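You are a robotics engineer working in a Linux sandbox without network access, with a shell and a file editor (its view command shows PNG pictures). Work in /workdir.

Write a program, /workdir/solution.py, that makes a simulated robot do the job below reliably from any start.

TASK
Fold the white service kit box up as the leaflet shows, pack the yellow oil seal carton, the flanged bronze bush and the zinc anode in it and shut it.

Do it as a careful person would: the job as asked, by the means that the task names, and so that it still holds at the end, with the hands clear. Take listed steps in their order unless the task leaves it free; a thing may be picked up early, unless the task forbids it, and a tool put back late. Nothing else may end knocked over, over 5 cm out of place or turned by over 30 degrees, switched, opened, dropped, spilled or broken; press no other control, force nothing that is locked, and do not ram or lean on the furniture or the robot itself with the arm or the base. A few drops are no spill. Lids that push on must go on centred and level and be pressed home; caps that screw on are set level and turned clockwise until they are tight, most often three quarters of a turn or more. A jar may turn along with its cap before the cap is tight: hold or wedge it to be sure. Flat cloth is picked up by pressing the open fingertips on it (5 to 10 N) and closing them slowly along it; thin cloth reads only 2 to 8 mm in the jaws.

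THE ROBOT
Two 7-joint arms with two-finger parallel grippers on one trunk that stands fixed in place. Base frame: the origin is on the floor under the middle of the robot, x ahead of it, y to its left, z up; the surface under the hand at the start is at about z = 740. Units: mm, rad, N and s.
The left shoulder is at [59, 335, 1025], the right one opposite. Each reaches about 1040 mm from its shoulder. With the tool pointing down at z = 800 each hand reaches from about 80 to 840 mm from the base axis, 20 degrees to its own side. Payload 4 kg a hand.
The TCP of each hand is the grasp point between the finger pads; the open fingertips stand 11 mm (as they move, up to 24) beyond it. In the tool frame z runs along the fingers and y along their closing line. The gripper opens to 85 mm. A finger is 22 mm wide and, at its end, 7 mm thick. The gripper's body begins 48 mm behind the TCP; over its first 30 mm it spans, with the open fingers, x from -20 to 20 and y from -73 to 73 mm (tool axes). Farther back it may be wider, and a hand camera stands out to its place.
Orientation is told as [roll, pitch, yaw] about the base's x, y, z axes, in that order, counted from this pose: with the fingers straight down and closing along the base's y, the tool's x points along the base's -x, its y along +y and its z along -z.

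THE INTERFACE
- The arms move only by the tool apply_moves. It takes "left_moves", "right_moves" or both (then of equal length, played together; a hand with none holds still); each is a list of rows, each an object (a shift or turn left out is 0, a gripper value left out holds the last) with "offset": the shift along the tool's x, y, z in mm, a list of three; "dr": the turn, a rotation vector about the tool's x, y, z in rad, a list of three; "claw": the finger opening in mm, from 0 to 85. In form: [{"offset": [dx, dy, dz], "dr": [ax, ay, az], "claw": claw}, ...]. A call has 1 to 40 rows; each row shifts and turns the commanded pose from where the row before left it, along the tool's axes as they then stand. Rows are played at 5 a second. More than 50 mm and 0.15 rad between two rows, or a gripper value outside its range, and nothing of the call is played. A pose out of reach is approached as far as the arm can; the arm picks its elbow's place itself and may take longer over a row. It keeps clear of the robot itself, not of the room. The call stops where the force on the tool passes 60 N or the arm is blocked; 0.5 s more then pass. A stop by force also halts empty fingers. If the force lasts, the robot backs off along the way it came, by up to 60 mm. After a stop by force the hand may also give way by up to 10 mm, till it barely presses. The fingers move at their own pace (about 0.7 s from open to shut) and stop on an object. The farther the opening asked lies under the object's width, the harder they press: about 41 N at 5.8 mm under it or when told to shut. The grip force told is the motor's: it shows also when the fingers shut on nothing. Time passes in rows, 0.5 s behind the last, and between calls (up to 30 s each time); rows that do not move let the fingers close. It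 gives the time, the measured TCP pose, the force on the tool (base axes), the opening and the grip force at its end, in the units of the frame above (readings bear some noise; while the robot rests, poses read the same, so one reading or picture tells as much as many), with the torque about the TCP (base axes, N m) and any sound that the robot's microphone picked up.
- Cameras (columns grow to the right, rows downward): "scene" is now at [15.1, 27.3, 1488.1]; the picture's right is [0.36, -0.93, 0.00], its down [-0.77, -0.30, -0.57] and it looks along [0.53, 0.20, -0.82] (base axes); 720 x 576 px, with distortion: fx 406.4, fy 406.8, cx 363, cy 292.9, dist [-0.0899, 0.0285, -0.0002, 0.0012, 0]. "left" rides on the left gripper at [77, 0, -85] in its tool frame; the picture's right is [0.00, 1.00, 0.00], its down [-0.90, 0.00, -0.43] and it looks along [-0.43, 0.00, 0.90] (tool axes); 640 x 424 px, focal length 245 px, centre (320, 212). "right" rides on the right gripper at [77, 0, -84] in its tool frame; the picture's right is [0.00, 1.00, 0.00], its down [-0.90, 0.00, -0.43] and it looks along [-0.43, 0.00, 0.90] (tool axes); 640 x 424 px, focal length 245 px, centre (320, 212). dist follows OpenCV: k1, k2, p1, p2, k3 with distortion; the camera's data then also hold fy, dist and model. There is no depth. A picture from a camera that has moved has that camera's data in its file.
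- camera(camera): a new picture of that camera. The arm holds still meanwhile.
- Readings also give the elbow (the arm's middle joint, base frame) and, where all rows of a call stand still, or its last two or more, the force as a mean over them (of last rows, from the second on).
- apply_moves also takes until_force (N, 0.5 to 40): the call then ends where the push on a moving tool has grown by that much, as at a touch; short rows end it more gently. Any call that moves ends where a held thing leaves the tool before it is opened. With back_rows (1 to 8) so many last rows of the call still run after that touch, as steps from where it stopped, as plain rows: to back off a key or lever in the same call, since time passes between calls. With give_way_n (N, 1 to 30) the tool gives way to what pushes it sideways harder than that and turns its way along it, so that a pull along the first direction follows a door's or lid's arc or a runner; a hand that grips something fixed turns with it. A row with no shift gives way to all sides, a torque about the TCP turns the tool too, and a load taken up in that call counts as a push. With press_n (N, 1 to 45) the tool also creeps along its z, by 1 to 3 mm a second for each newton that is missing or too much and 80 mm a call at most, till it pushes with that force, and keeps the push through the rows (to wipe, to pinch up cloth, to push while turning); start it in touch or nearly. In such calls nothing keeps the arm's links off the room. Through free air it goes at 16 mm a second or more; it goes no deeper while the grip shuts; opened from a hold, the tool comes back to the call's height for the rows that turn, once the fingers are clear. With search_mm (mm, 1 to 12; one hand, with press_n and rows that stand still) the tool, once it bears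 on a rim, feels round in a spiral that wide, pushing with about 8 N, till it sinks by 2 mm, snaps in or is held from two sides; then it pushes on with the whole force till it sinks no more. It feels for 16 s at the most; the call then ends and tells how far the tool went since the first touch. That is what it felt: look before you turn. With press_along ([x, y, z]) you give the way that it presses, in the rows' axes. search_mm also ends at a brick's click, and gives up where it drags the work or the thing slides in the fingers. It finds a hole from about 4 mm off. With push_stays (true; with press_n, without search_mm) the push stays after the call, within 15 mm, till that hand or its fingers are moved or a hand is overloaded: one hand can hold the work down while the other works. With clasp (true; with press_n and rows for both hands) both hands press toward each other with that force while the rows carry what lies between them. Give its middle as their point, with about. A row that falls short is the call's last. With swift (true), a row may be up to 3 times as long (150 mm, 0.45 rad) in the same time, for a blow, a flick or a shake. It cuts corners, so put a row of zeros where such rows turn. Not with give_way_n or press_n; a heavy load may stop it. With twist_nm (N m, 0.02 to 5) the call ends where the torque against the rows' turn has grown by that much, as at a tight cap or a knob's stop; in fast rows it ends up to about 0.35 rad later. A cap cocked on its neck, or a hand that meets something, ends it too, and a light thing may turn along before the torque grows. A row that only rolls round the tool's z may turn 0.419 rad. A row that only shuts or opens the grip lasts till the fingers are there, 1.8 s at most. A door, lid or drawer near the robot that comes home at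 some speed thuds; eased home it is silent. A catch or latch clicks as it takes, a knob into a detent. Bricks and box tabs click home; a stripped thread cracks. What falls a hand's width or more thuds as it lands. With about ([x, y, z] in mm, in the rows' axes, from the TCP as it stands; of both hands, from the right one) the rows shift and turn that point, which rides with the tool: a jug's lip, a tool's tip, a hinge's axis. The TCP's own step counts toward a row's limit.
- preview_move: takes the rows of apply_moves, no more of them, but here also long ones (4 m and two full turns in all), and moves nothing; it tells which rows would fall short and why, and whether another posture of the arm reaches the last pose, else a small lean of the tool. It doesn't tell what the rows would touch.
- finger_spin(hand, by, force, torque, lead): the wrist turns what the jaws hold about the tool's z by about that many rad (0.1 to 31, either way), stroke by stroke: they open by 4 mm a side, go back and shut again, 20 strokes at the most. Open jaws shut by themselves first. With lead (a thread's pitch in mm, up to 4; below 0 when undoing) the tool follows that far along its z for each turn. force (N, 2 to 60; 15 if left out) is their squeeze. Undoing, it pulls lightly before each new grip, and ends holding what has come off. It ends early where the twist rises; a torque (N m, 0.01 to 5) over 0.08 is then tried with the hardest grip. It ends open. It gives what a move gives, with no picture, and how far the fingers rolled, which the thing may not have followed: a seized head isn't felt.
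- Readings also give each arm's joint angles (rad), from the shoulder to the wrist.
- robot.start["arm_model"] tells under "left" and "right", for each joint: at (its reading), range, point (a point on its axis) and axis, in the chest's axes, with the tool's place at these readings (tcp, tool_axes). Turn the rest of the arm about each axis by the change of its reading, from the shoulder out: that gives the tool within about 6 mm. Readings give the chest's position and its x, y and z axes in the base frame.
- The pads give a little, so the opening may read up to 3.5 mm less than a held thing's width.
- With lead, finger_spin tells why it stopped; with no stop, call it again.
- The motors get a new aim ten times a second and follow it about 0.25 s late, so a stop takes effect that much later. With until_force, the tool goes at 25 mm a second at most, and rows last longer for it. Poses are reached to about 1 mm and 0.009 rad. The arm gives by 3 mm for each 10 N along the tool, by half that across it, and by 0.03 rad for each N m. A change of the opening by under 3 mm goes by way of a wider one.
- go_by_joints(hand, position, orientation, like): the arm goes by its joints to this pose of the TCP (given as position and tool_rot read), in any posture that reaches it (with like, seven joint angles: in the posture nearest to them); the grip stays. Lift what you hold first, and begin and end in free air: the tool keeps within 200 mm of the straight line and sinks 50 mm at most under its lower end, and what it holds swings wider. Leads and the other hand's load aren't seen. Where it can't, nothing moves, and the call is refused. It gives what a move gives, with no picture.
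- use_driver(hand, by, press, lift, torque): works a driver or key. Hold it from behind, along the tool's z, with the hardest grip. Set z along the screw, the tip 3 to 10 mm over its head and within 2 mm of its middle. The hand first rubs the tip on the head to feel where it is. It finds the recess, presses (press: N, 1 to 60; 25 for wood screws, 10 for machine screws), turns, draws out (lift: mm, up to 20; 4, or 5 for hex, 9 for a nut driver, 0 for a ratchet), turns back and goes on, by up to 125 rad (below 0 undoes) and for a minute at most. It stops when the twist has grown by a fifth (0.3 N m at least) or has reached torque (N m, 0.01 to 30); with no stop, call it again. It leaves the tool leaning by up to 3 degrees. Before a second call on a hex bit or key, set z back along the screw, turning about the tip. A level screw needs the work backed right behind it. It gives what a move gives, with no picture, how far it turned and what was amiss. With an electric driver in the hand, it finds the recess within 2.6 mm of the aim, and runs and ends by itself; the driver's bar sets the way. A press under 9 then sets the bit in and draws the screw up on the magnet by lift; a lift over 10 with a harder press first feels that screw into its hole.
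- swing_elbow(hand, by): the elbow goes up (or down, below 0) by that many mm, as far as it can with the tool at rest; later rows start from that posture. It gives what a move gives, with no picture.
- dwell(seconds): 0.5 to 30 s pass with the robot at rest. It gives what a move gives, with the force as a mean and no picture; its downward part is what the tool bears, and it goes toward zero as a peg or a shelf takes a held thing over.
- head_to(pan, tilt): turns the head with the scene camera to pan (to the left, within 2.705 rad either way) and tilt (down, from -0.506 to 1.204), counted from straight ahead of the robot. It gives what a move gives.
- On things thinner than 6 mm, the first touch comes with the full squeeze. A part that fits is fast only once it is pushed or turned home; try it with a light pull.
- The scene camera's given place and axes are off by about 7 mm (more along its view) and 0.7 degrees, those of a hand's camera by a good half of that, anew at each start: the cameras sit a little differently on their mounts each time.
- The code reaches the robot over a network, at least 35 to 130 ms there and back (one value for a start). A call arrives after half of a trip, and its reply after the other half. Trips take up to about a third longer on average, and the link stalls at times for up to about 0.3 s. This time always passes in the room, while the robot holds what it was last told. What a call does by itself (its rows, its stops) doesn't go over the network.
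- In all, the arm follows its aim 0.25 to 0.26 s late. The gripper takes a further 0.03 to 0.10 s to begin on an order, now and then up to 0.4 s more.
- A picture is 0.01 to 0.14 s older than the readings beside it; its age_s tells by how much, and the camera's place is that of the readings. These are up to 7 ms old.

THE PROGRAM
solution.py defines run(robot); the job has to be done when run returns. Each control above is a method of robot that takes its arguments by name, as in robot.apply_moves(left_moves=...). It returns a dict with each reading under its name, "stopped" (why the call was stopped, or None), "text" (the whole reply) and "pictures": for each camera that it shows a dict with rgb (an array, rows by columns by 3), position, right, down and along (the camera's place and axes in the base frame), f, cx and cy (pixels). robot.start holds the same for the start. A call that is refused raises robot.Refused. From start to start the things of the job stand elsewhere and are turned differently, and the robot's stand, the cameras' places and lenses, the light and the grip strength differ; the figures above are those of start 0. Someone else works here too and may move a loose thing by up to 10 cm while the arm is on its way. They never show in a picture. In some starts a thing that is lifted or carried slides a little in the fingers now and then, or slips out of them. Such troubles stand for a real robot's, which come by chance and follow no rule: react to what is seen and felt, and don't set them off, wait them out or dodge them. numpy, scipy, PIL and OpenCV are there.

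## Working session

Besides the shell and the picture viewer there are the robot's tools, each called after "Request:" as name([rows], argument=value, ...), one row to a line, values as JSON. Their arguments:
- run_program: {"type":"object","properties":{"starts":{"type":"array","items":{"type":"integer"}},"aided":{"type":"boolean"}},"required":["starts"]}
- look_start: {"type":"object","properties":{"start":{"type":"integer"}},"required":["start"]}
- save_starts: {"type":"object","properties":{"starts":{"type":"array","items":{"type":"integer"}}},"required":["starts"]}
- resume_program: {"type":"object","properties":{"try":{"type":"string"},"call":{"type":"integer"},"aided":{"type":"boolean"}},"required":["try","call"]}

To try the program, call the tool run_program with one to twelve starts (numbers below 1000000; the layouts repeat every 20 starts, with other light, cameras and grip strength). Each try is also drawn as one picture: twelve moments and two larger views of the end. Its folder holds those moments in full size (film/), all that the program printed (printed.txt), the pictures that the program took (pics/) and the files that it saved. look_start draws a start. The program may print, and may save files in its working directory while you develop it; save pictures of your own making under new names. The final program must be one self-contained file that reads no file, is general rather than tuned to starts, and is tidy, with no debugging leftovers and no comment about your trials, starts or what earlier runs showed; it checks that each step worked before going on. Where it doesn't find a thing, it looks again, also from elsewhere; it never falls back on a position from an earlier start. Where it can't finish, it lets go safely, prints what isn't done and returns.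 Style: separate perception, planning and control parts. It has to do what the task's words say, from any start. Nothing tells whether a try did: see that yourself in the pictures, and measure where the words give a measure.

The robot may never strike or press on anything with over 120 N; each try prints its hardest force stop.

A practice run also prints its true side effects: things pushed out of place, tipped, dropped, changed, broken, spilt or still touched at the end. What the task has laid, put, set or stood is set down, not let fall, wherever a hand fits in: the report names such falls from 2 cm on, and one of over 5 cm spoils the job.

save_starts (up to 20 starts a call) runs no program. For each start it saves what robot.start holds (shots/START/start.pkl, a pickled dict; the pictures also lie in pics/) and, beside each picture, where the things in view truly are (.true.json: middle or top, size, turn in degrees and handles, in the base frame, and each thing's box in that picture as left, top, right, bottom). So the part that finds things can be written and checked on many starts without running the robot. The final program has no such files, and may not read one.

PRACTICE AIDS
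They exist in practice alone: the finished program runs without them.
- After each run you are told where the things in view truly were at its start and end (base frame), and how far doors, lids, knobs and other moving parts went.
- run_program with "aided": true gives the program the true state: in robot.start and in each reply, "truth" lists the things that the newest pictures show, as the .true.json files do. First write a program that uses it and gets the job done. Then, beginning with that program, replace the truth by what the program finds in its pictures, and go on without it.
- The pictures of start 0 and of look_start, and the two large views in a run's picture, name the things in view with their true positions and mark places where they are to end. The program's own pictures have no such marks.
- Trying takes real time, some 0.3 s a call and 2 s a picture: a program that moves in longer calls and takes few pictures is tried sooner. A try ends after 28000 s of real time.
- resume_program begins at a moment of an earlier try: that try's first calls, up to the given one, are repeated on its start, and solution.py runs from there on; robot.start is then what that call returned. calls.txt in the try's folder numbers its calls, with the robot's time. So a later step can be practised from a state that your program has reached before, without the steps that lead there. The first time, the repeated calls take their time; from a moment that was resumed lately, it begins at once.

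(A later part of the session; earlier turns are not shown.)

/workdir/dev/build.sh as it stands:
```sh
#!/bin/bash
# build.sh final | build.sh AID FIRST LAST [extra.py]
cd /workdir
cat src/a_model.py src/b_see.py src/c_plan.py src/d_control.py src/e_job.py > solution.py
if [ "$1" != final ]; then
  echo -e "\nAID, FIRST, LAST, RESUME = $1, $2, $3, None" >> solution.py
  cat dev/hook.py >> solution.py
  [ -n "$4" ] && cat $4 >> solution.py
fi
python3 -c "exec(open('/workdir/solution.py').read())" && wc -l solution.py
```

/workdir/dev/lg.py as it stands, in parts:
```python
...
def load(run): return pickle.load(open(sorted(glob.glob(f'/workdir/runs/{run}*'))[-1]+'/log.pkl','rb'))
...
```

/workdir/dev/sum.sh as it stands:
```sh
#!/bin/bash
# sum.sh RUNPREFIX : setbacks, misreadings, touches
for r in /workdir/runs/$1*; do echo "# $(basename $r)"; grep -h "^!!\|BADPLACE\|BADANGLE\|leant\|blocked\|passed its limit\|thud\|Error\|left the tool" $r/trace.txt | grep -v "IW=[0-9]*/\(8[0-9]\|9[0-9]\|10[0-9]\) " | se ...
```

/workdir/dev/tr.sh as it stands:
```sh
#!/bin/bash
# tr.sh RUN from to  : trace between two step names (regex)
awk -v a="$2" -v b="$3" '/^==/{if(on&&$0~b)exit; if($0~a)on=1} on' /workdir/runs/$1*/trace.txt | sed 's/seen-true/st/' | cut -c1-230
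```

Request:
run_program(starts=[410,16,2], aided=true)

```text
start 410: the program ran to its end; ended at 656 s after 378 calls; force stops 0; side effects: none; picture: runs/069_start410/film.png
truly, at the start (base frame, mm): white service kit box middle [437.0, 299.0, 741.0], turned -111.0 degrees; yellow oil seal carton middle [698.0, -22.0, 753.0], turned -97.0 degrees; white service kit box inside top [439.0, 298.0, 743.0], turned -111.0 degrees; flanged bronze bush middle [617.0, -12.0, 755.0], turned -97.0 degrees; zinc anode middle [537.0, -2.0, 753.0], turned -97.0 degrees; blue picking tray middle [617.0, -12.0, 745.0], turned -97.0 degrees; white service kit box right back ear middle [473.0, 154.0, 741.0], turned to 0.0 degrees (shut 90.0, open 0.0); white service kit box right lid wing middle [555.0, 133.0, 741.0], turned to 0.0 degrees (shut 90.0, open 0.0); white service kit box left side middle [482.0, 414.0, 741.0], turned to 0.0 degrees (shut 90.0, open 0.0); white service kit box left back ear middle [561.0, 383.0, 741.0], turned to 0.0 degrees (shut 90.0, open 0.0); white service kit box right side middle [393.0, 184.0, 741.0], turned to 0.0 degrees (shut 90.0, open 0.0); white service kit box left front ear middle [399.0, 445.0, 741.0], turned to -0.0 degrees (shut 90.0, open 0.0); white service kit box back wall middle [518.0, 268.0, 741.0], turned to -0.0 degrees (shut 90.0, open 0.0); white service kit box front wall middle [357.0, 330.0, 741.0], turned to -0.0 degrees (shut 90.0, open 0.0); white service kit box left lid wing middle [636.0, 344.0, 741.0], turned to 0.0 degrees (shut 90.0, open 0.0); orange towel middle [680.0, -241.0, 761.0]
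truly, at the end (base frame, mm): white service kit box inside top [394.0, 232.0, 743.0], turned -88.0 degrees; white service kit box right lid wing middle [401.0, 137.0, 768.0], turned to 97.9 degrees (shut 90.0, open 0.0); white service kit box right side middle [396.0, 131.0, 763.0], turned to 91.6 degrees (shut 90.0, open 0.0); white service kit box right back ear middle [456.0, 158.0, 762.0], turned to 89.4 degrees (shut 90.0, open 0.0); white service kit box left lid wing middle [394.0, 328.0, 768.0], turned to 95.8 degrees (shut 90.0, open 0.0); white service kit box left side middle [389.0, 333.0, 763.0], turned to 91.6 degrees (shut 90.0, open 0.0); blue picking tray middle [617.0, -12.0, 745.0], turned -97.0 degrees; white service kit box lid middle [400.0, 232.0, 784.0], turned to 93.7 degrees (shut 90.0, open 0.0); white service kit box back wall middle [458.0, 234.0, 763.0], turned to 87.1 degrees (shut 90.0, open 0.0); white service kit box wall top middle [332.0, 230.0, 785.0], turned to 90.6 degrees (shut 90.0, open 0.0); white service kit box lid flap middle [340.0, 230.0, 765.0], turned to 85.8 degrees (shut 90.0, open 0.0); white service kit box inner wall middle [335.0, 230.0, 763.0], turned to 88.5 degrees (shut 90.0, open 0.0); white service kit box front wall middle [328.0, 230.0, 763.0], turned to 89.3 degrees (shut 90.0, open 0.0); orange towel middle [680.0, -241.0, 761.0]
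truly, parts that move: white service kit box right back ear turns from 90 (shut) to 0 (open) degrees: 0 at the start, -51.7 to 157.7 on the way, 89.4 at the end; white service kit box right lid wing turns from 90 (shut) to 0 (open) degrees: 0 at the start, 0 to 166.6 on the way, 97.9 at the end; white service kit box left side turns from 90 (shut) to 0 (open) degrees: 0 at the start, 0 to 153.5 on the way, 91.6 at the end; white service kit box left back ear turns from 90 (shut) to 0 (open) degrees: 0 at the start, -55.1 to 160.1 on the way, 88.9 at the end; white service kit box right side turns from 90 (shut) to 0 (open) degrees: 0 at the start, 0 to 152.7 on the way, 91.6 at the end; white service kit box left front ear turns from 90 (shut) to 0 (open) degrees: -0 at the start, -55.1 to 157.2 on the way, 89.6 at the end; white service kit box back wall turns from 90 (shut) to 0 (open) degrees: -0 at the start, -0.1 to 90.6 on the way, 87.1 at the end; white service kit box front wall turns from 90 (shut) to 0 (open) degrees: -0 at the start, -0 to 90.6 on the way, 89.3 at the end
The box is folded, packed and shut.
378 calls BW=87 lid=94 flap=86

start 16: the program ran to its end; ended at 672 s after 386 calls; force stops 0; side effects: none; picture: runs/069_start16/film.png
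truly, at the start (base frame, mm): white service kit box middle [521.0, 204.0, 741.0], turned -16.0 degrees; yellow oil seal carton middle [689.0, -44.0, 753.0], turned -92.0 degrees; white service kit box inside top [521.0, 206.0, 743.0], turned -16.0 degrees; flanged bronze bush middle [607.0, -41.0, 755.0], turned -92.0 degrees; zinc anode middle [527.0, -38.0, 753.0], turned -92.0 degrees; white service kit box left lid wing middle [460.0, 398.0, 741.0], turned to 0.0 degrees (shut 90.0, open 0.0); white service kit box left back ear middle [427.0, 320.0, 741.0], turned to 0.0 degrees (shut 90.0, open 0.0); white service kit box back wall middle [545.0, 286.0, 741.0], turned to -0.0 degrees (shut 90.0, open 0.0); white service kit box lid middle [567.0, 364.0, 741.0], turned to -0.0 degrees (shut 90.0, open 0.0); white service kit box lid flap middle [589.0, 437.0, 741.0], turned to 0.0 degrees (shut 90.0, open 0.0); white service kit box left side middle [402.0, 239.0, 741.0], turned to 0.0 degrees (shut 90.0, open 0.0); white service kit box right lid wing middle [677.0, 335.0, 741.0], turned to 0.0 degrees (shut 90.0, open 0.0); white service kit box right back ear middle [663.0, 251.0, 741.0], turned to 0.0 degrees (shut 90.0, open 0.0); white service kit box left front ear middle [378.0, 154.0, 741.0], turned to -0.0 degrees (shut 90.0, open 0.0); white service kit box front wall middle [497.0, 122.0, 741.0], turned to -0.0 degrees (shut 90.0, open 0.0); white service kit box right side middle [639.0, 169.0, 741.0], turned to 0.0 degrees (shut 90.0, open 0.0)
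truly, at the end (base frame, mm): white service kit box middle [394.0, 197.0, 741.0], turned -89.0 degrees; white service kit box inside top [396.0, 197.0, 743.0], turned -89.0 degrees; white service kit box right lid wing middle [402.0, 102.0, 766.0], turned to 96.9 degrees (shut 90.0, open 0.0); white service kit box right side middle [397.0, 97.0, 763.0], turned to 91.6 degrees (shut 90.0, open 0.0); white service kit box right back ear middle [457.0, 122.0, 762.0], turned to 89.4 degrees (shut 90.0, open 0.0); blue picking tray middle [607.0, -41.0, 745.0], turned -92.0 degrees; white service kit box left lid wing middle [397.0, 293.0, 766.0], turned to 96.8 degrees (shut 90.0, open 0.0); white service kit box left back ear middle [453.0, 275.0, 762.0], turned to 89.4 degrees (shut 90.0, open 0.0); white service kit box left side middle [392.0, 298.0, 763.0], turned to 91.6 degrees (shut 90.0, open 0.0); white service kit box lid middle [401.0, 198.0, 782.0], turned to 94.8 degrees (shut 90.0, open 0.0); white service kit box back wall middle [459.0, 199.0, 763.0], turned to 87.2 degrees (shut 90.0, open 0.0); white service kit box wall top middle [333.0, 196.0, 784.0], turned to 92.3 degrees (shut 90.0, open 0.0); white service kit box lid flap middle [341.0, 196.0, 763.0], turned to 84.0 degrees (shut 90.0, open 0.0); white service kit box inner wall middle [337.0, 196.0, 763.0], turned to 87.4 degrees (shut 90.0, open 0.0); white service kit box front wall middle [330.0, 196.0, 763.0], turned to 89.3 degrees (shut 90.0, open 0.0); orange towel middle [680.0, -341.0, 761.0]
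truly, parts that move: white service kit box left lid wing turns from 90 (shut) to 0 (open) degrees: 0 at the start, 0 to 164.8 on the way, 96.8 at the end; white service kit box left back ear turns from 90 (shut) to 0 (open) degrees: 0 at the start, -53.7 to 159.5 on the way, 89.4 at the end; white service kit box back wall turns from 90 (shut) to 0 (open) degrees: -0 at the start, -0.1 to 90.6 on the way, 87.2 at the end; white service kit box lid turns from 90 (shut) to 0 (open) degrees: -0 at the start, -0.1 to 94.8 on the way, 94.8 at the end; white service kit box lid flap turns from 90 (shut) to 0 (open) degrees: 0 at the start, 0 to 104.2 on the way, 84 at the end; white service kit box left side turns from 90 (shut) to 0 (open) degrees: 0 at the start, -0.1 to 153.2 on the way, 91.6 at the end; white service kit box right lid wing turns from 90 (shut) to 0 (open) degrees: 0 at the start, 0 to 164.9 on the way, 96.9 at the end; white service kit box right back ear turns from 90 (shut) to 0 (open) degrees: 0 at the start, -51.5 to 158.3 on the way, 89.4 at the end
The box is folded, packed and shut.
386 calls BW=87 lid=95 flap=84

start 2: the program ran to its end; ended at 647 s after 378 calls; force stops 0; side effects: none; picture: runs/069_start2/film.png
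truly, at the start (base frame, mm): white service kit box middle [497.0, 185.0, 741.0], turned -24.0 degrees; yellow oil seal carton middle [384.0, -73.0, 753.0], turned 4.0 degrees; white service kit box inside top [498.0, 187.0, 743.0], turned -24.0 degrees; flanged bronze bush middle [390.0, -155.0, 755.0], turned 4.0 degrees; zinc anode middle [396.0, -235.0, 753.0], turned 4.0 degrees; white service kit box left back ear middle [420.0, 314.0, 741.0], turned to 0.0 degrees (shut 90.0, open 0.0); white service kit box back wall middle [533.0, 263.0, 741.0], turned to -0.0 degrees (shut 90.0, open 0.0); white service kit box left side middle [385.0, 236.0, 741.0], turned to 0.0 degrees (shut 90.0, open 0.0); white service kit box left lid wing middle [464.0, 386.0, 741.0], turned to 0.0 degrees (shut 90.0, open 0.0); white service kit box lid middle [566.0, 337.0, 741.0], turned to -0.0 degrees (shut 90.0, open 0.0); white service kit box front wall middle [462.0, 107.0, 741.0], turned to -0.0 degrees (shut 90.0, open 0.0); white service kit box left front ear middle [349.0, 156.0, 741.0], turned to -0.0 degrees (shut 90.0, open 0.0); white service kit box lid flap middle [597.0, 406.0, 741.0], turned to 0.0 degrees (shut 90.0, open 0.0); white service kit box right back ear middle [644.0, 212.0, 741.0], turned to 0.0 degrees (shut 90.0, open 0.0); white service kit box wall top middle [451.0, 84.0, 741.0], turned to -0.0 degrees (shut 90.0, open 0.0); white service kit box right side middle [609.0, 134.0, 741.0], turned to 0.0 degrees (shut 90.0, open 0.0)
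truly, at the end (base frame, mm): white service kit box inside top [375.0, 120.0, 743.0], turned -89.0 degrees; blue picking tray middle [390.0, -155.0, 745.0], turned 4.0 degrees; white service kit box right lid wing middle [380.0, 25.0, 767.0], turned to 97.2 degrees (shut 90.0, open 0.0); white service kit box right side middle [376.0, 19.0, 763.0], turned to 91.5 degrees (shut 90.0, open 0.0); white service kit box right back ear middle [436.0, 45.0, 762.0], turned to 89.4 degrees (shut 90.0, open 0.0); white service kit box left lid wing middle [375.0, 215.0, 767.0], turned to 97.1 degrees (shut 90.0, open 0.0); white service kit box left back ear middle [432.0, 198.0, 762.0], turned to 89.4 degrees (shut 90.0, open 0.0); white service kit box left side middle [371.0, 221.0, 763.0], turned to 91.6 degrees (shut 90.0, open 0.0); white service kit box lid middle [380.0, 120.0, 783.0], turned to 94.5 degrees (shut 90.0, open 0.0); white service kit box back wall middle [438.0, 122.0, 763.0], turned to 87.2 degrees (shut 90.0, open 0.0); white service kit box wall top middle [312.0, 119.0, 785.0], turned to 90.3 degrees (shut 90.0, open 0.0); white service kit box inner wall middle [316.0, 119.0, 763.0], turned to 88.8 degrees (shut 90.0, open 0.0); white service kit box front wall middle [309.0, 119.0, 763.0], turned to 89.3 degrees (shut 90.0, open 0.0); orange towel middle [630.0, -291.0, 761.0]; leaflet middle [834.0, 255.0, 873.0], turned -101.0 degrees; grey boot sock middle [597.0, -453.0, 769.0]
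truly, parts that move: white service kit box left back ear turns from 90 (shut) to 0 (open) degrees: 0 at the start, -68 to 157.7 on the way, 89.4 at the end; white service kit box back wall turns from 90 (shut) to 0 (open) degrees: -0 at the start, -0 to 90.6 on the way, 87.2 at the end; white service kit box left side turns from 90 (shut) to 0 (open) degrees: 0 at the start, 0 to 157.4 on the way, 91.6 at the end; white service kit box left lid wing turns from 90 (shut) to 0 (open) degrees: 0 at the start, 0 to 165.3 on the way, 97.1 at the end; white service kit box lid turns from 90 (shut) to 0 (open) degrees: -0 at the start, -0.1 to 94.5 on the way, 94.5 at the end; white service kit box front wall turns from 90 (shut) to 0 (open) degrees: -0 at the start, -0 to 90.6 on the way, 89.3 at the end; white service kit box left front ear turns from 90 (shut) to 0 (open) degrees: -0 at the start, -68 to 156.3 on the way, 89.6 at the end; white service kit box lid flap turns from 90 (shut) to 0 (open) degrees: 0 at the start, 0 to 106.2 on the way, 84.9 at the end
The box is folded, packed and shut.
378 calls BW=87 lid=94 flap=85
```

```bash
cd /workdir; dev/sum.sh 069; for s in 410 16 2; do dev/tr.sh 069_start$s "fold up the back wall" "fold in the right wing" | head -16; done; python3 - <<'E'
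import pickle,glob
for f in sorted(glob.glob('runs/06[4-9]*/log.pkl')):
    L=pickle.load(open(f,'rb'))
    for e in L:
        if 'short by' in e.get('text',''):
            print(f, e['n'], e['where'], [l[50:160] for l in e['text'].split('\n') if 'short' in l])
E
```

```text
# 069_start16
   st 175 [-109.2   -1.9   -0.4] BADPLACE floor=60/0 BW=6/42 BADANGLE
377 652s tuck_flap:1848 |l [-32 13 51] e[1 -2 16] P[1 -1 0] w46 stopped in row 4 (left hand): the held thing left the tool lid=88 flap=90 anode@[380 144 752]
!! The box is folded, packed and shut.
# 069_start2
369 628s tuck_flap:1848 |l [-34 15 45] e[1 0 10] P[0 0 -2] w45 stopped in row 7 (left hand): the held thing left the tool lid=93 flap=86
!! The box is folded, packed and shut.
# 069_start410
154 284s roll_front:1672 |r [-51 -21 16] e[4 -1 7] P[-2 0 -2] w28 stopped in row 9 (right hand): the held thing left the tool IW=50
   st 482 [-0.6  1.   0.4]  BW=44/42 lid=-2/-0 flap=74/63 BADANGLE
369 638s tuck_flap:1848 |l [-34 15 47] e[0 0 11] P[1 0 -1] w46 stopped in row 6 (left hand): the held thing left the tool lid=93 flap=86 anode@[381 181 752]
!! The box is folded, packed and shut.
== fold up the back wall
187 334s travel:1474 |l [82 10 70] e[-1 0 -2] P[0 0 0] w0 |r [-87 -14 73] e[1 1 1] P[-1 0 0] w0 
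   st 236 [-1.2 -1.1  0.3]   
191 336s bear_down:1486 |l [83 10 18] e[0 0 1] P[0 1 0] w0 
192 338s bear_down:1488 |l [84 10 8] e[5 -1 16] P[0 0 -32] w0 
193 338s bear_down:1488 |l [84 10 8] e[8 0 18] P[-4 0 -34] w0 
   st 193 [-1.  -0.4  0.4]   
197 341s fold_back_wall:1731 |r [-89 -16 27] e[0 -1 0] P[0 0 0] w0 
198 349s fold_back_wall:1732 |r [70 -15 132] e[0 3 6] P[0 -1 -8] w0 BW=86 floor=86
199 354s fold_back_wall:1733 |l [83 10 8] e[8 0 18] P[-3 0 -35] w0 |r [70 -15 132] e[1 2 6] P[1 -1 -8] w0 
200 356s fold_back_wall:1734 |r [-3 -15 120] e[-1 1 2] P[2 1 -4] w0 BW=53 floor=53
201 358s fold_back_wall:1735 |r [39 -215 157] e[-2 0 -3] P[0 0 0] w0 BW=41 floor=41
   st 334 [-2.5  0.8  0.4]  floor=41/41 
== fold up the back wall
199 352s travel:1474 |l [85 9 70] e[2 -1 -2] P[0 1 -1] w0 |r [-88 -16 73] e[1 -1 1] P[1 -1 0] w0 
   st 273 [0.8 0.4 0.5]   
203 355s bear_down:1486 |l [84 9 18] e[1 -1 0] P[-1 0 -1] w0 
204 356s bear_down:1488 |l [82 10 9] e[3 -1 16] P[-1 0 -29] w0 
205 357s bear_down:1488 |l [82 10 8] e[6 -1 20] P[-4 -1 -37] w0 
   st 234 [0.2 0.7 0.5]   
209 360s fold_back_wall:1731 |r [-91 -16 27] e[-3 -1 0] P[0 0 0] w0 
210 368s fold_back_wall:1732 |r [70 -15 132] e[0 2 6] P[0 0 -6] w0 BW=86 floor=86
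211 372s fold_back_wall:1733 |l [83 10 8] e[6 -1 20] P[-4 -1 -37] w0 |r [70 -15 132] e[0 2 6] P[0 -1 -6] w0 
212 374s fold_back_wall:1734 |r [-3 -15 121] e[-1 2 2] P[1 1 -4] w0 BW=54 floor=54
213 377s fold_back_wall:1735 |r [38 -215 161] e[-2 0 1] P[1 1 -1] w0 BW=41 floor=41
   st 410 [-0.1 -0.7  0.5]  floor=41/41 
== fold up the back wall
192 336s travel:1474 |l [81 10 73] e[-2 0 1] P[0 1 1] w0 |r [-89 -15 71] e[-1 0 -1] P[-1 0 0] w0 
   st 281 [-0.2 -0.9  0.4]   
196 339s bear_down:1486 |l [82 10 18] e[-1 0 0] P[0 0 0] w0 
197 340s bear_down:1488 |l [82 10 8] e[3 -1 16] P[2 -1 -31] w0 
198 341s bear_down:1488 |l [82 10 8] e[7 -1 19] P[-3 0 -35] w0 
   st 237 [-0.4 -0.4  0.4]   
202 343s fold_back_wall:1731 |r [-87 -17 26] e[1 -2 -1] P[0 0 0] w0 
203 351s fold_back_wall:1732 |r [69 -16 132] e[-1 1 5] P[0 0 -5] w0 BW=86 floor=85
204 356s fold_back_wall:1733 |l [82 10 8] e[7 -1 19] P[-3 -1 -35] w0 |r [69 -16 132] e[0 1 5] P[1 -1 -5] w0 
205 358s fold_back_wall:1734 |r [-4 -15 121] e[-2 1 2] P[1 -1 -1] w0 BW=53 floor=53
206 360s fold_back_wall:1735 |r [41 -215 158] e[1 0 -2] P[0 0 0] w0 BW=41 floor=41
   st 453 [ 0.3 -0.8  0.2]  floor=41/41 
runs/067_start410/log.pkl 198 ['fold_back_wall:1731'] ['arm can: row 34 (row 34: the arm would meet the other arm; short by 6.0 mm and 0.0 rad)']
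runs/067_start410/log.pkl 199 ['fold_back_wall:1731'] ['arm can: row 1 (row 1: the arm would meet the other arm; short by 6.0 mm and 0.0 rad)']
runs/067_start410/log.pkl 200 ['fold_back_wall:1731'] ['arm can: row 1 (row 1: the arm would meet the other arm; short by 7.0 mm and 0.0 rad)']
runs/067_start410/log.pkl 201 ['fold_back_wall:1731'] ['arm can: row 1 (row 1: the arm would meet the other arm; short by 7.0 mm and 0.0 rad)']
runs/067_start410/log.pkl 202 ['fold_back_wall:1731'] ['arm can: row 1 (row 1: the arm would meet the other arm; short by 6.0 mm and 0.0 rad)']
```

```bash
cd /workdir; dev/build.sh final; cp solution.py dev/solution_070.py; rm -rf src_070; cp -r src src_070
```

```text
1916 solution.py
```

Request:
run_program(starts=[610,700,801,903,1009,1113])

```text
start 610: the program ran to its end; ended at 675 s after 394 calls; force stops 0; side effects: none; picture: runs/070_start610/film.png
truly, at the start (base frame, mm): white service kit box middle [437.0, 299.0, 741.0], turned -111.0 degrees; yellow oil seal carton middle [698.0, -22.0, 753.0], turned -97.0 degrees; white service kit box inside top [439.0, 298.0, 743.0], turned -111.0 degrees; flanged bronze bush middle [617.0, -12.0, 755.0], turned -97.0 degrees; zinc anode middle [537.0, -2.0, 753.0], turned -97.0 degrees; white service kit box left side middle [482.0, 414.0, 741.0], turned to 0.0 degrees (shut 90.0, open 0.0); white service kit box left back ear middle [561.0, 383.0, 741.0], turned to 0.0 degrees (shut 90.0, open 0.0); white service kit box back wall middle [518.0, 268.0, 741.0], turned to -0.0 degrees (shut 90.0, open 0.0); white service kit box left lid wing middle [636.0, 344.0, 741.0], turned to 0.0 degrees (shut 90.0, open 0.0); white service kit box left front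 ear middle [399.0, 445.0, 741.0], turned to -0.0 degrees (shut 90.0, open 0.0); white service kit box lid middle [593.0, 240.0, 741.0], turned to -0.0 degrees (shut 90.0, open 0.0); white service kit box front wall middle [357.0, 330.0, 741.0], turned to -0.0 degrees (shut 90.0, open 0.0); white service kit box wall top middle [334.0, 339.0, 741.0], turned to -0.0 degrees (shut 90.0, open 0.0); white service kit box inner wall middle [311.0, 347.0, 741.0], turned to -0.0 degrees (shut 90.0, open 0.0); white service kit box right back ear middle [473.0, 154.0, 741.0], turned to 0.0 degrees (shut 90.0, open 0.0); white service kit box right side middle [393.0, 184.0, 741.0], turned to 0.0 degrees (shut 90.0, open 0.0)
truly, at the end (base frame, mm): white service kit box inside top [404.0, 211.0, 743.0], turned -89.0 degrees; white service kit box right lid wing middle [408.0, 116.0, 767.0], turned to 96.0 degrees (shut 90.0, open 0.0); white service kit box right side middle [403.0, 111.0, 763.0], turned to 91.7 degrees (shut 90.0, open 0.0); white service kit box right back ear middle [464.0, 136.0, 762.0], turned to 89.4 degrees (shut 90.0, open 0.0); white service kit box left lid wing middle [405.0, 306.0, 767.0], turned to 97.3 degrees (shut 90.0, open 0.0); white service kit box left side middle [401.0, 312.0, 763.0], turned to 91.7 degrees (shut 90.0, open 0.0); blue picking tray middle [617.0, -12.0, 745.0], turned -97.0 degrees; white service kit box lid middle [409.0, 211.0, 783.0], turned to 94.2 degrees (shut 90.0, open 0.0); white service kit box back wall middle [467.0, 212.0, 763.0], turned to 87.2 degrees (shut 90.0, open 0.0); white service kit box wall top middle [341.0, 211.0, 784.0], turned to 91.1 degrees (shut 90.0, open 0.0); white service kit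 box lid flap middle [349.0, 211.0, 764.0], turned to 85.3 degrees (shut 90.0, open 0.0); white service kit box inner wall middle [345.0, 211.0, 763.0], turned to 87.9 degrees (shut 90.0, open 0.0); white service kit box front wall middle [338.0, 210.0, 763.0], turned to 89.3 degrees (shut 90.0, open 0.0); orange towel middle [680.0, -241.0, 761.0]
truly, parts that move: white service kit box left side turns from 90 (shut) to 0 (open) degrees: 0 at the start, 0 to 153.8 on the way, 91.7 at the end; white service kit box left back ear turns from 90 (shut) to 0 (open) degrees: 0 at the start, -56.1 to 157.1 on the way, 89.4 at the end; white service kit box back wall turns from 90 (shut) to 0 (open) degrees: -0 at the start, -0.1 to 90.6 on the way, 87.2 at the end; white service kit box left lid wing turns from 90 (shut) to 0 (open) degrees: 0 at the start, 0 to 165.9 on the way, 97.3 at the end; white service kit box left front ear turns from 90 (shut) to 0 (open) degrees: -0 at the start, -56.2 to 159.4 on the way, 89.6 at the end; white service kit box lid turns from 90 (shut) to 0 (open) degrees: -0 at the start, -0.2 to 94.3 on the way, 94.2 at the end; white service kit box front wall turns from 90 (shut) to 0 (open) degrees: -0 at the start, -0 to 90.6 on the way, 89.3 at the end; white service kit box wall top turns from 90 (shut) to 0 (open) degrees: -0 at the start, -0 to 98.2 on the way, 91.1 at the end
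The box is folded, packed and shut.

start 700: the program ran to its end; ended at 629 s after 373 calls; force stops 0; side effects: none; picture: runs/070_start700/film.png
truly, at the start (base frame, mm): white service kit box middle [347.0, 183.0, 741.0], turned -71.0 degrees; yellow oil seal carton middle [518.0, -83.0, 753.0], turned -93.0 degrees; white service kit box inside top [349.0, 184.0, 743.0], turned -71.0 degrees; flanged bronze bush middle [436.0, -79.0, 755.0], turned -93.0 degrees; zinc anode middle [356.0, -75.0, 753.0], turned -93.0 degrees; blue picking tray middle [436.0, -79.0, 745.0], turned -93.0 degrees; white service kit box lid middle [505.0, 237.0, 741.0], turned to -0.0 degrees (shut 90.0, open 0.0); white service kit box left lid wing middle [471.0, 344.0, 741.0], turned to 0.0 degrees (shut 90.0, open 0.0); white service kit box back wall middle [428.0, 211.0, 741.0], turned to -0.0 degrees (shut 90.0, open 0.0); white service kit box left back ear middle [388.0, 327.0, 741.0], turned to 0.0 degrees (shut 90.0, open 0.0); white service kit box lid flap middle [577.0, 261.0, 741.0], turned to 0.0 degrees (shut 90.0, open 0.0); orange towel middle [580.0, -341.0, 761.0]; white service kit box right back ear middle [467.0, 94.0, 741.0], turned to 0.0 degrees (shut 90.0, open 0.0); white service kit box left side middle [308.0, 300.0, 741.0], turned to 0.0 degrees (shut 90.0, open 0.0); white service kit box right side middle [387.0, 67.0, 741.0], turned to 0.0 degrees (shut 90.0, open 0.0); white service kit box right lid wing middle [544.0, 131.0, 741.0], turned to 0.0 degrees (shut 90.0, open 0.0)
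truly, at the end (base frame, mm): white service kit box inside top [355.0, 139.0, 743.0], turned -78.0 degrees; blue picking tray middle [436.0, -79.0, 745.0], turned -93.0 degrees; white service kit box right lid wing middle [377.0, 47.0, 768.0], turned to 97.7 degrees (shut 90.0, open 0.0); white service kit box right side middle [373.0, 40.0, 763.0], turned to 91.6 degrees (shut 90.0, open 0.0); white service kit box right back ear middle [428.0, 76.0, 762.0], turned to 89.4 degrees (shut 90.0, open 0.0); white service kit box left back ear middle [398.0, 226.0, 762.0], turned to 89.4 degrees (shut 90.0, open 0.0); white service kit box left side middle [333.0, 238.0, 763.0], turned to 91.6 degrees (shut 90.0, open 0.0); white service kit box lid middle [360.0, 140.0, 783.0], turned to 93.8 degrees (shut 90.0, open 0.0); white service kit box back wall middle [417.0, 152.0, 763.0], turned to 87.1 degrees (shut 90.0, open 0.0); white service kit box wall top middle [293.0, 127.0, 784.0], turned to 91.3 degrees (shut 90.0, open 0.0); white service kit box lid flap middle [302.0, 128.0, 765.0], turned to 85.6 degrees (shut 90.0, open 0.0); white service kit box inner wall middle [297.0, 128.0, 763.0], turned to 87.8 degrees (shut 90.0, open 0.0); white service kit box front wall middle [290.0, 126.0, 763.0], turned to 89.3 degrees (shut 90.0, open 0.0); orange towel middle [580.0, -341.0, 761.0]; leaflet middle [795.0, 140.0, 873.0], turned -88.0 degrees
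truly, parts that move: white service kit box lid turns from 90 (shut) to 0 (open) degrees: -0 at the start, -0.1 to 93.9 on the way, 93.8 at the end; white service kit box left lid wing turns from 90 (shut) to 0 (open) degrees: 0 at the start, 0 to 163.9 on the way, 96.2 at the end; white service kit box back wall turns from 90 (shut) to 0 (open) degrees: -0 at the start, -0.1 to 90.6 on the way, 87.1 at the end; white service kit box left back ear turns from 90 (shut) to 0 (open) degrees: 0 at the start, -60.6 to 159.4 on the way, 89.4 at the end; white service kit box lid flap turns from 90 (shut) to 0 (open) degrees: 0 at the start, 0 to 104.2 on the way, 85.6 at the end; white service kit box right back ear turns from 90 (shut) to 0 (open) degrees: 0 at the start, -48 to 159.1 on the way, 89.4 at the end; white service kit box left side turns from 90 (shut) to 0 (open) degrees: 0 at the start, 0 to 155.2 on the way, 91.6 at the end; white service kit box right side turns from 90 (shut) to 0 (open) degrees: 0 at the start, 0 to 151.6 on the way, 91.6 at the end
The box is folded, packed and shut.

start 801: the program ran to its end; ended at 664 s after 380 calls; force stops 0; side effects: none; picture: runs/070_start801/film.png
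truly, at the start (base frame, mm): white service kit box middle [383.0, 176.0, 741.0], turned -69.0 degrees; yellow oil seal carton middle [349.0, -224.0, 753.0], turned -172.0 degrees; white service kit box inside top [385.0, 177.0, 743.0], turned -69.0 degrees; flanged bronze bush middle [337.0, -143.0, 755.0], turned -172.0 degrees; zinc anode middle [325.0, -64.0, 753.0], turned -172.0 degrees; white service kit box lid middle [538.0, 235.0, 741.0], turned to -0.0 degrees (shut 90.0, open 0.0); white service kit box back wall middle [463.0, 206.0, 741.0], turned to -0.0 degrees (shut 90.0, open 0.0); white service kit box left lid wing middle [501.0, 342.0, 741.0], turned to 0.0 degrees (shut 90.0, open 0.0); white service kit box lid flap middle [610.0, 262.0, 741.0], turned to 0.0 degrees (shut 90.0, open 0.0); white service kit box left back ear middle [419.0, 321.0, 741.0], turned to 0.0 degrees (shut 90.0, open 0.0); orange towel middle [630.0, -341.0, 761.0]; white service kit box right lid wing middle [581.0, 131.0, 741.0], turned to 0.0 degrees (shut 90.0, open 0.0); blue picking tray middle [337.0, -143.0, 745.0], turned -172.0 degrees; white service kit box right back ear middle [506.0, 91.0, 741.0], turned to 0.0 degrees (shut 90.0, open 0.0); white service kit box left side middle [339.0, 291.0, 741.0], turned to 0.0 degrees (shut 90.0, open 0.0); white service kit box right side middle [427.0, 61.0, 741.0], turned to 0.0 degrees (shut 90.0, open 0.0)
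truly, at the end (base frame, mm): white service kit box inside top [392.0, 151.0, 743.0], turned -88.0 degrees; white service kit box right lid wing middle [398.0, 56.0, 767.0], turned to 96.6 degrees (shut 90.0, open 0.0); white service kit box right side middle [394.0, 50.0, 763.0], turned to 91.5 degrees (shut 90.0, open 0.0); white service kit box right back ear middle [454.0, 77.0, 762.0], turned to 89.4 degrees (shut 90.0, open 0.0); blue picking tray middle [337.0, -143.0, 745.0], turned -172.0 degrees; white service kit box left lid wing middle [391.0, 246.0, 767.0], turned to 96.7 degrees (shut 90.0, open 0.0); white service kit box left side middle [386.0, 252.0, 763.0], turned to 91.5 degrees (shut 90.0, open 0.0); white service kit box lid middle [397.0, 151.0, 783.0], turned to 94.0 degrees (shut 90.0, open 0.0); white service kit box back wall middle [455.0, 153.0, 763.0], turned to 87.2 degrees (shut 90.0, open 0.0); white service kit box wall top middle [329.0, 148.0, 785.0], turned to 90.1 degrees (shut 90.0, open 0.0); white service kit box lid flap middle [337.0, 149.0, 765.0], turned to 85.5 degrees (shut 90.0, open 0.0); white service kit box inner wall middle [333.0, 148.0, 763.0], turned to 89.0 degrees (shut 90.0, open 0.0); white service kit box front wall middle [326.0, 148.0, 763.0], turned to 89.3 degrees (shut 90.0, open 0.0); orange towel middle [630.0, -341.0, 761.0]; leaflet middle [837.0, 146.0, 873.0], turned -86.0 degrees
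truly, parts that move: white service kit box lid turns from 90 (shut) to 0 (open) degrees: -0 at the start, -0.1 to 94 on the way, 94 at the end; white service kit box back wall turns from 90 (shut) to 0 (open) degrees: -0 at the start, -0.1 to 90.6 on the way, 87.2 at the end; white service kit box left lid wing turns from 90 (shut) to 0 (open) degrees: 0 at the start, 0 to 164.7 on the way, 96.7 at the end; white service kit box lid flap turns from 90 (shut) to 0 (open) degrees: 0 at the start, 0 to 111.2 on the way, 85.5 at the end; white service kit box left back ear turns from 90 (shut) to 0 (open) degrees: 0 at the start, -34.1 to 158.6 on the way, 90.1 at the end; white service kit box right lid wing turns from 90 (shut) to 0 (open) degrees: 0 at the start, 0 to 164.5 on the way, 96.6 at the end; white service kit box right back ear turns from 90 (shut) to 0 (open) degrees: 0 at the start, -28 to 159.3 on the way, 89.4 at the end; white service kit box left side turns from 90 (shut) to 0 (open) degrees: 0 at the start, 0 to 148.1 on the way, 91.5 at the end
The box is folded, packed and shut.

start 903: the program ran to its end; ended at 623 s after 359 calls; force stops 0; side effects: none; picture: runs/070_start903/film.png
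truly, at the start (base frame, mm): white service kit box middle [487.0, 95.0, 741.0], turned -119.0 degrees; yellow oil seal carton middle [418.0, -194.0, 753.0], turned 5.0 degrees; white service kit box inside top [488.0, 94.0, 743.0], turned -119.0 degrees; flanged bronze bush middle [426.0, -276.0, 755.0], turned 5.0 degrees; zinc anode middle [433.0, -356.0, 753.0], turned 5.0 degrees; white service kit box back wall middle [562.0, 54.0, 741.0], turned to -0.0 degrees (shut 90.0, open 0.0); white service kit box left side middle [546.0, 203.0, 741.0], turned to 0.0 degrees (shut 90.0, open 0.0); white service kit box left back ear middle [621.0, 162.0, 741.0], turned to 0.0 degrees (shut 90.0, open 0.0); blue picking tray middle [426.0, -276.0, 745.0], turned 5.0 degrees; white service kit box front wall middle [412.0, 136.0, 741.0], turned to -0.0 degrees (shut 90.0, open 0.0); white service kit box lid middle [633.0, 15.0, 741.0], turned to -0.0 degrees (shut 90.0, open 0.0); white service kit box wall top middle [390.0, 148.0, 741.0], turned to -0.0 degrees (shut 90.0, open 0.0); white service kit box left front ear middle [469.0, 245.0, 741.0], turned to -0.0 degrees (shut 90.0, open 0.0); white service kit box left lid wing middle [689.0, 113.0, 741.0], turned to 0.0 degrees (shut 90.0, open 0.0); orange towel middle [680.0, -441.0, 761.0]; white service kit box right side middle [428.0, -13.0, 741.0], turned to 0.0 degrees (shut 90.0, open 0.0)
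truly, at the end (base frame, mm): white service kit box middle [418.0, 141.0, 741.0], turned -90.0 degrees; white service kit box inside top [419.0, 141.0, 743.0], turned -90.0 degrees; white service kit box right lid wing middle [423.0, 45.0, 767.0], turned to 96.3 degrees (shut 90.0, open 0.0); white service kit box right side middle [418.0, 39.0, 763.0], turned to 89.4 degrees (shut 90.0, open 0.0); white service kit box right back ear middle [479.0, 64.0, 763.0], turned to 89.3 degrees (shut 90.0, open 0.0); white service kit box left back ear middle [478.0, 218.0, 763.0], turned to 89.3 degrees (shut 90.0, open 0.0); white service kit box left lid wing middle [422.0, 236.0, 767.0], turned to 97.0 degrees (shut 90.0, open 0.0); white service kit box left side middle [417.0, 242.0, 763.0], turned to 89.5 degrees (shut 90.0, open 0.0); white service kit box lid middle [425.0, 141.0, 783.0], turned to 94.3 degrees (shut 90.0, open 0.0); white service kit box back wall middle [483.0, 141.0, 763.0], turned to 87.2 degrees (shut 90.0, open 0.0); white service kit box wall top middle [357.0, 140.0, 784.0], turned to 91.4 degrees (shut 90.0, open 0.0); white service kit box lid flap middle [365.0, 140.0, 764.0], turned to 85.2 degrees (shut 90.0, open 0.0); blue picking tray middle [426.0, -276.0, 745.0], turned 5.0 degrees; white service kit box inner wall middle [361.0, 140.0, 763.0], turned to 87.7 degrees (shut 90.0, open 0.0); white service kit box front wall middle [353.0, 140.0, 763.0], turned to 89.3 degrees (shut 90.0, open 0.0); leaflet middle [888.0, 105.0, 873.0], turned -74.0 degrees
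truly, parts that move: white service kit box back wall turns from 90 (shut) to 0 (open) degrees: -0 at the start, -0 to 90.6 on the way, 87.2 at the end; white service kit box left side turns from 90 (shut) to 0 (open) degrees: 0 at the start, 0 to 150.4 on the way, 89.5 at the end; white service kit box left back ear turns from 90 (shut) to 0 (open) degrees: 0 at the start, -43.6 to 158.3 on the way, 89.3 at the end; white service kit box front wall turns from 90 (shut) to 0 (open) degrees: -0 at the start, -0 to 90.6 on the way, 89.3 at the end; white service kit box lid turns from 90 (shut) to 0 (open) degrees: -0 at the start, -0.1 to 94.3 on the way, 94.3 at the end; white service kit box wall top turns from 90 (shut) to 0 (open) degrees: -0 at the start, -0 to 98.6 on the way, 91.4 at the end; white service kit box left front ear turns from 90 (shut) to 0 (open) degrees: -0 at the start, -43.6 to 157.5 on the way, 89.5 at the end; white service kit box left lid wing turns from 90 (shut) to 0 (open) degrees: 0 at the start, 0 to 165.3 on the way, 97 at the end
The box is folded, packed and shut.

start 1009: the program ran to its end; ended at 656 s after 380 calls; force stops 0; side effects: none; picture: runs/070_start1009/film.png
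truly, at the start (base frame, mm): white service kit box middle [369.0, 182.0, 741.0], turned -61.0 degrees; yellow oil seal carton middle [542.0, -70.0, 753.0], turned -85.0 degrees; white service kit box inside top [370.0, 183.0, 743.0], turned -61.0 degrees; flanged bronze bush middle [460.0, -78.0, 755.0], turned -85.0 degrees; zinc anode middle [380.0, -85.0, 753.0], turned -85.0 degrees; white service kit box lid flap middle [580.0, 300.0, 741.0], turned to 0.0 degrees (shut 90.0, open 0.0); white service kit box lid middle [514.0, 263.0, 741.0], turned to -0.0 degrees (shut 90.0, open 0.0); white service kit box left lid wing middle [461.0, 363.0, 741.0], turned to 0.0 degrees (shut 90.0, open 0.0); blue picking tray middle [460.0, -78.0, 745.0], turned -85.0 degrees; white service kit box right lid wing middle [571.0, 166.0, 741.0], turned to 0.0 degrees (shut 90.0, open 0.0); white service kit box back wall middle [444.0, 224.0, 741.0], turned to -0.0 degrees (shut 90.0, open 0.0); orange towel middle [580.0, -291.0, 761.0]; white service kit box left back ear middle [383.0, 331.0, 741.0], turned to 0.0 degrees (shut 90.0, open 0.0); white service kit box right back ear middle [503.0, 116.0, 741.0], turned to 0.0 degrees (shut 90.0, open 0.0); leaflet middle [806.0, 143.0, 873.0], turned -87.0 degrees; white service kit box left side middle [309.0, 290.0, 741.0], turned to 0.0 degrees (shut 90.0, open 0.0)
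truly, at the end (base frame, mm): white service kit box inside top [360.0, 139.0, 743.0], turned -73.0 degrees; blue picking tray middle [460.0, -78.0, 745.0], turned -85.0 degrees; white service kit box right lid wing middle [391.0, 49.0, 767.0], turned to 97.1 degrees (shut 90.0, open 0.0); white service kit box right side middle [388.0, 42.0, 763.0], turned to 91.5 degrees (shut 90.0, open 0.0); white service kit box right back ear middle [439.0, 83.0, 762.0], turned to 89.4 degrees (shut 90.0, open 0.0); white service kit box left lid wing middle [335.0, 230.0, 767.0], turned to 97.8 degrees (shut 90.0, open 0.0); white service kit box left side middle [328.0, 235.0, 763.0], turned to 91.6 degrees (shut 90.0, open 0.0); white service kit box lid middle [365.0, 140.0, 783.0], turned to 94.3 degrees (shut 90.0, open 0.0); white service kit box back wall middle [421.0, 158.0, 763.0], turned to 87.2 degrees (shut 90.0, open 0.0); white service kit box wall top middle [300.0, 120.0, 785.0], turned to 90.4 degrees (shut 90.0, open 0.0); white service kit box lid flap middle [308.0, 123.0, 764.0], turned to 85.2 degrees (shut 90.0, open 0.0); white service kit box inner wall middle [304.0, 121.0, 763.0], turned to 88.7 degrees (shut 90.0, open 0.0); white service kit box front wall middle [297.0, 119.0, 763.0], turned to 89.3 degrees (shut 90.0, open 0.0); orange towel middle [580.0, -291.0, 761.0]; leaflet middle [806.0, 143.0, 873.0], turned -87.0 degrees; grey boot sock middle [547.0, -453.0, 769.0]
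truly, parts that move: white service kit box lid flap turns from 90 (shut) to 0 (open) degrees: 0 at the start, 0 to 108.2 on the way, 85.2 at the end; white service kit box lid turns from 90 (shut) to 0 (open) degrees: -0 at the start, -0.1 to 94.4 on the way, 94.3 at the end; white service kit box left lid wing turns from 90 (shut) to 0 (open) degrees: 0 at the start, 0 to 166.6 on the way, 97.8 at the end; white service kit box right lid wing turns from 90 (shut) to 0 (open) degrees: 0 at the start, 0 to 165.4 on the way, 97.1 at the end; white service kit box back wall turns from 90 (shut) to 0 (open) degrees: -0 at the start, -0.1 to 90.6 on the way, 87.2 at the end; white service kit box left back ear turns from 90 (shut) to 0 (open) degrees: 0 at the start, -60.1 to 159.4 on the way, 89.4 at the end; white service kit box right back ear turns from 90 (shut) to 0 (open) degrees: 0 at the start, -28.6 to 160.7 on the way, 89.4 at the end; white service kit box left side turns from 90 (shut) to 0 (open) degrees: 0 at the start, 0 to 155.1 on the way, 91.6 at the end
The box is folded, packed and shut.

start 1113: the program ran to its end; ended at 651 s after 385 calls; force stops 0; side effects: none; picture: runs/070_start1113/film.png
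truly, at the start (base frame, mm): white service kit box middle [506.0, 126.0, 741.0], turned -5.0 degrees; yellow oil seal carton middle [386.0, -222.0, 753.0], turned -160.0 degrees; white service kit box inside top [506.0, 127.0, 743.0], turned -5.0 degrees; flanged bronze bush middle [358.0, -144.0, 755.0], turned -160.0 degrees; zinc anode middle [331.0, -69.0, 753.0], turned -160.0 degrees; orange towel middle [580.0, -341.0, 761.0]; white service kit box back wall middle [513.0, 211.0, 741.0], turned to -0.0 degrees (shut 90.0, open 0.0); white service kit box lid middle [520.0, 291.0, 741.0], turned to -0.0 degrees (shut 90.0, open 0.0); white service kit box left back ear middle [391.0, 221.0, 741.0], turned to 0.0 degrees (shut 90.0, open 0.0); white service kit box right back ear middle [636.0, 200.0, 741.0], turned to 0.0 degrees (shut 90.0, open 0.0); white service kit box left side middle [383.0, 136.0, 741.0], turned to 0.0 degrees (shut 90.0, open 0.0); white service kit box right side middle [629.0, 115.0, 741.0], turned to 0.0 degrees (shut 90.0, open 0.0); grey boot sock middle [547.0, -503.0, 769.0]; white service kit box front wall middle [498.0, 40.0, 741.0], turned to -0.0 degrees (shut 90.0, open 0.0); white service kit box left lid wing middle [408.0, 304.0, 741.0], turned to 0.0 degrees (shut 90.0, open 0.0); white service kit box right lid wing middle [633.0, 284.0, 741.0], turned to 0.0 degrees (shut 90.0, open 0.0)
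truly, at the end (base frame, mm): white service kit box inside top [361.0, 141.0, 743.0], turned -88.0 degrees; white service kit box right lid wing middle [367.0, 46.0, 767.0], turned to 97.2 degrees (shut 90.0, open 0.0); white service kit box right side middle [362.0, 40.0, 763.0], turned to 91.6 degrees (shut 90.0, open 0.0); blue picking tray middle [358.0, -144.0, 745.0], turned -160.0 degrees; white service kit box right back ear middle [422.0, 66.0, 762.0], turned to 89.4 degrees (shut 90.0, open 0.0); white service kit box left lid wing middle [361.0, 236.0, 767.0], turned to 96.4 degrees (shut 90.0, open 0.0); white service kit box left side middle [356.0, 242.0, 763.0], turned to 91.6 degrees (shut 90.0, open 0.0); white service kit box lid middle [366.0, 141.0, 783.0], turned to 94.3 degrees (shut 90.0, open 0.0); white service kit box back wall middle [424.0, 143.0, 763.0], turned to 87.2 degrees (shut 90.0, open 0.0); white service kit box wall top middle [298.0, 139.0, 785.0], turned to 89.2 degrees (shut 90.0, open 0.0); white service kit box lid flap middle [307.0, 139.0, 764.0], turned to 84.9 degrees (shut 90.0, open 0.0); white service kit box inner wall middle [302.0, 139.0, 764.0], turned to 90.1 degrees (shut 90.0, open 0.0); white service kit box front wall middle [295.0, 139.0, 763.0], turned to 89.3 degrees (shut 90.0, open 0.0); orange towel middle [580.0, -341.0, 761.0]; leaflet middle [786.0, 252.0, 873.0], turned -81.0 degrees
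truly, parts that move: white service kit box back wall turns from 90 (shut) to 0 (open) degrees: -0 at the start, -0 to 90.6 on the way, 87.2 at the end; white service kit box lid turns from 90 (shut) to 0 (open) degrees: -0 at the start, -0.2 to 94.4 on the way, 94.3 at the end; white service kit box left back ear turns from 90 (shut) to 0 (open) degrees: 0 at the start, -50.4 to 159.2 on the way, 89.4 at the end; white service kit box right back ear turns from 90 (shut) to 0 (open) degrees: 0 at the start, -47.2 to 157.8 on the way, 89.4 at the end; white service kit box left side turns from 90 (shut) to 0 (open) degrees: 0 at the start, 0 to 152.3 on the way, 91.6 at the end; white service kit box right side turns from 90 (shut) to 0 (open) degrees: 0 at the start, 0 to 151.4 on the way, 91.6 at the end; white service kit box front wall turns from 90 (shut) to 0 (open) degrees: -0 at the start, -0 to 90.6 on the way, 89.3 at the end; white service kit box left lid wing turns from 90 (shut) to 0 (open) degrees: 0 at the start, 0 to 164.1 on the way, 96.4 at the end
The box is folded, packed and shut.
```

```bash
cd /workdir; cat > dev/proof.py <<'E'
import sys,glob,os,cv2,numpy as np
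rows=[]
for r in sorted(sum((glob.glob(f'/workdir/runs/{p}*') for p in sys.argv[2:]),[])):
    fs=sorted(glob.glob(r+'/pics/*.png'), key=lambda f:int(os.path.basename(f).split('_')[0]))
    cams=[os.path.basename(f).split('_')[1][:-4] for f in fs]
    lone=[f for i,f in enumerate(fs) if cams[i]=='right' and cams[i-1]!='left']
    last={c:[f for f,k in zip(fs,cams) if k==c][-1] for c in ('left','right')}
    ims=[cv2.imread(f) for f in (lone[-1],last['left'],last['right'])]
    im=np.hstack([cv2.resize(i,(480,318)) for i in ims])
    cv2.putText(im,os.path.basename(r),(5,20),0,0.7,(0,255,255),2); rows.append(im)
cv2.imwrite(sys.argv[1],np.vstack(rows))
E
ls runs/070_start610/pics | tail -20 | tr '\n' ' '; python3 dev/proof.py /tmp/p1.png 070_start610 070_start700 070_start801;  python3 dev/proof.py /tmp/p2.png 070_start903 070_start1009 070_start1113
```

```text
390_right.json 390_right.png 392_scene.json 392_scene.png 393_left.json 393_left.png 394_right.json 394_right.png 404_scene.json 404_scene.png 405_left.json 405_left.png 406_right.json 406_right.png 418_scene.json 418_scene.png 419_left.json 419_left.png 420_right.json 420_right.png 
```

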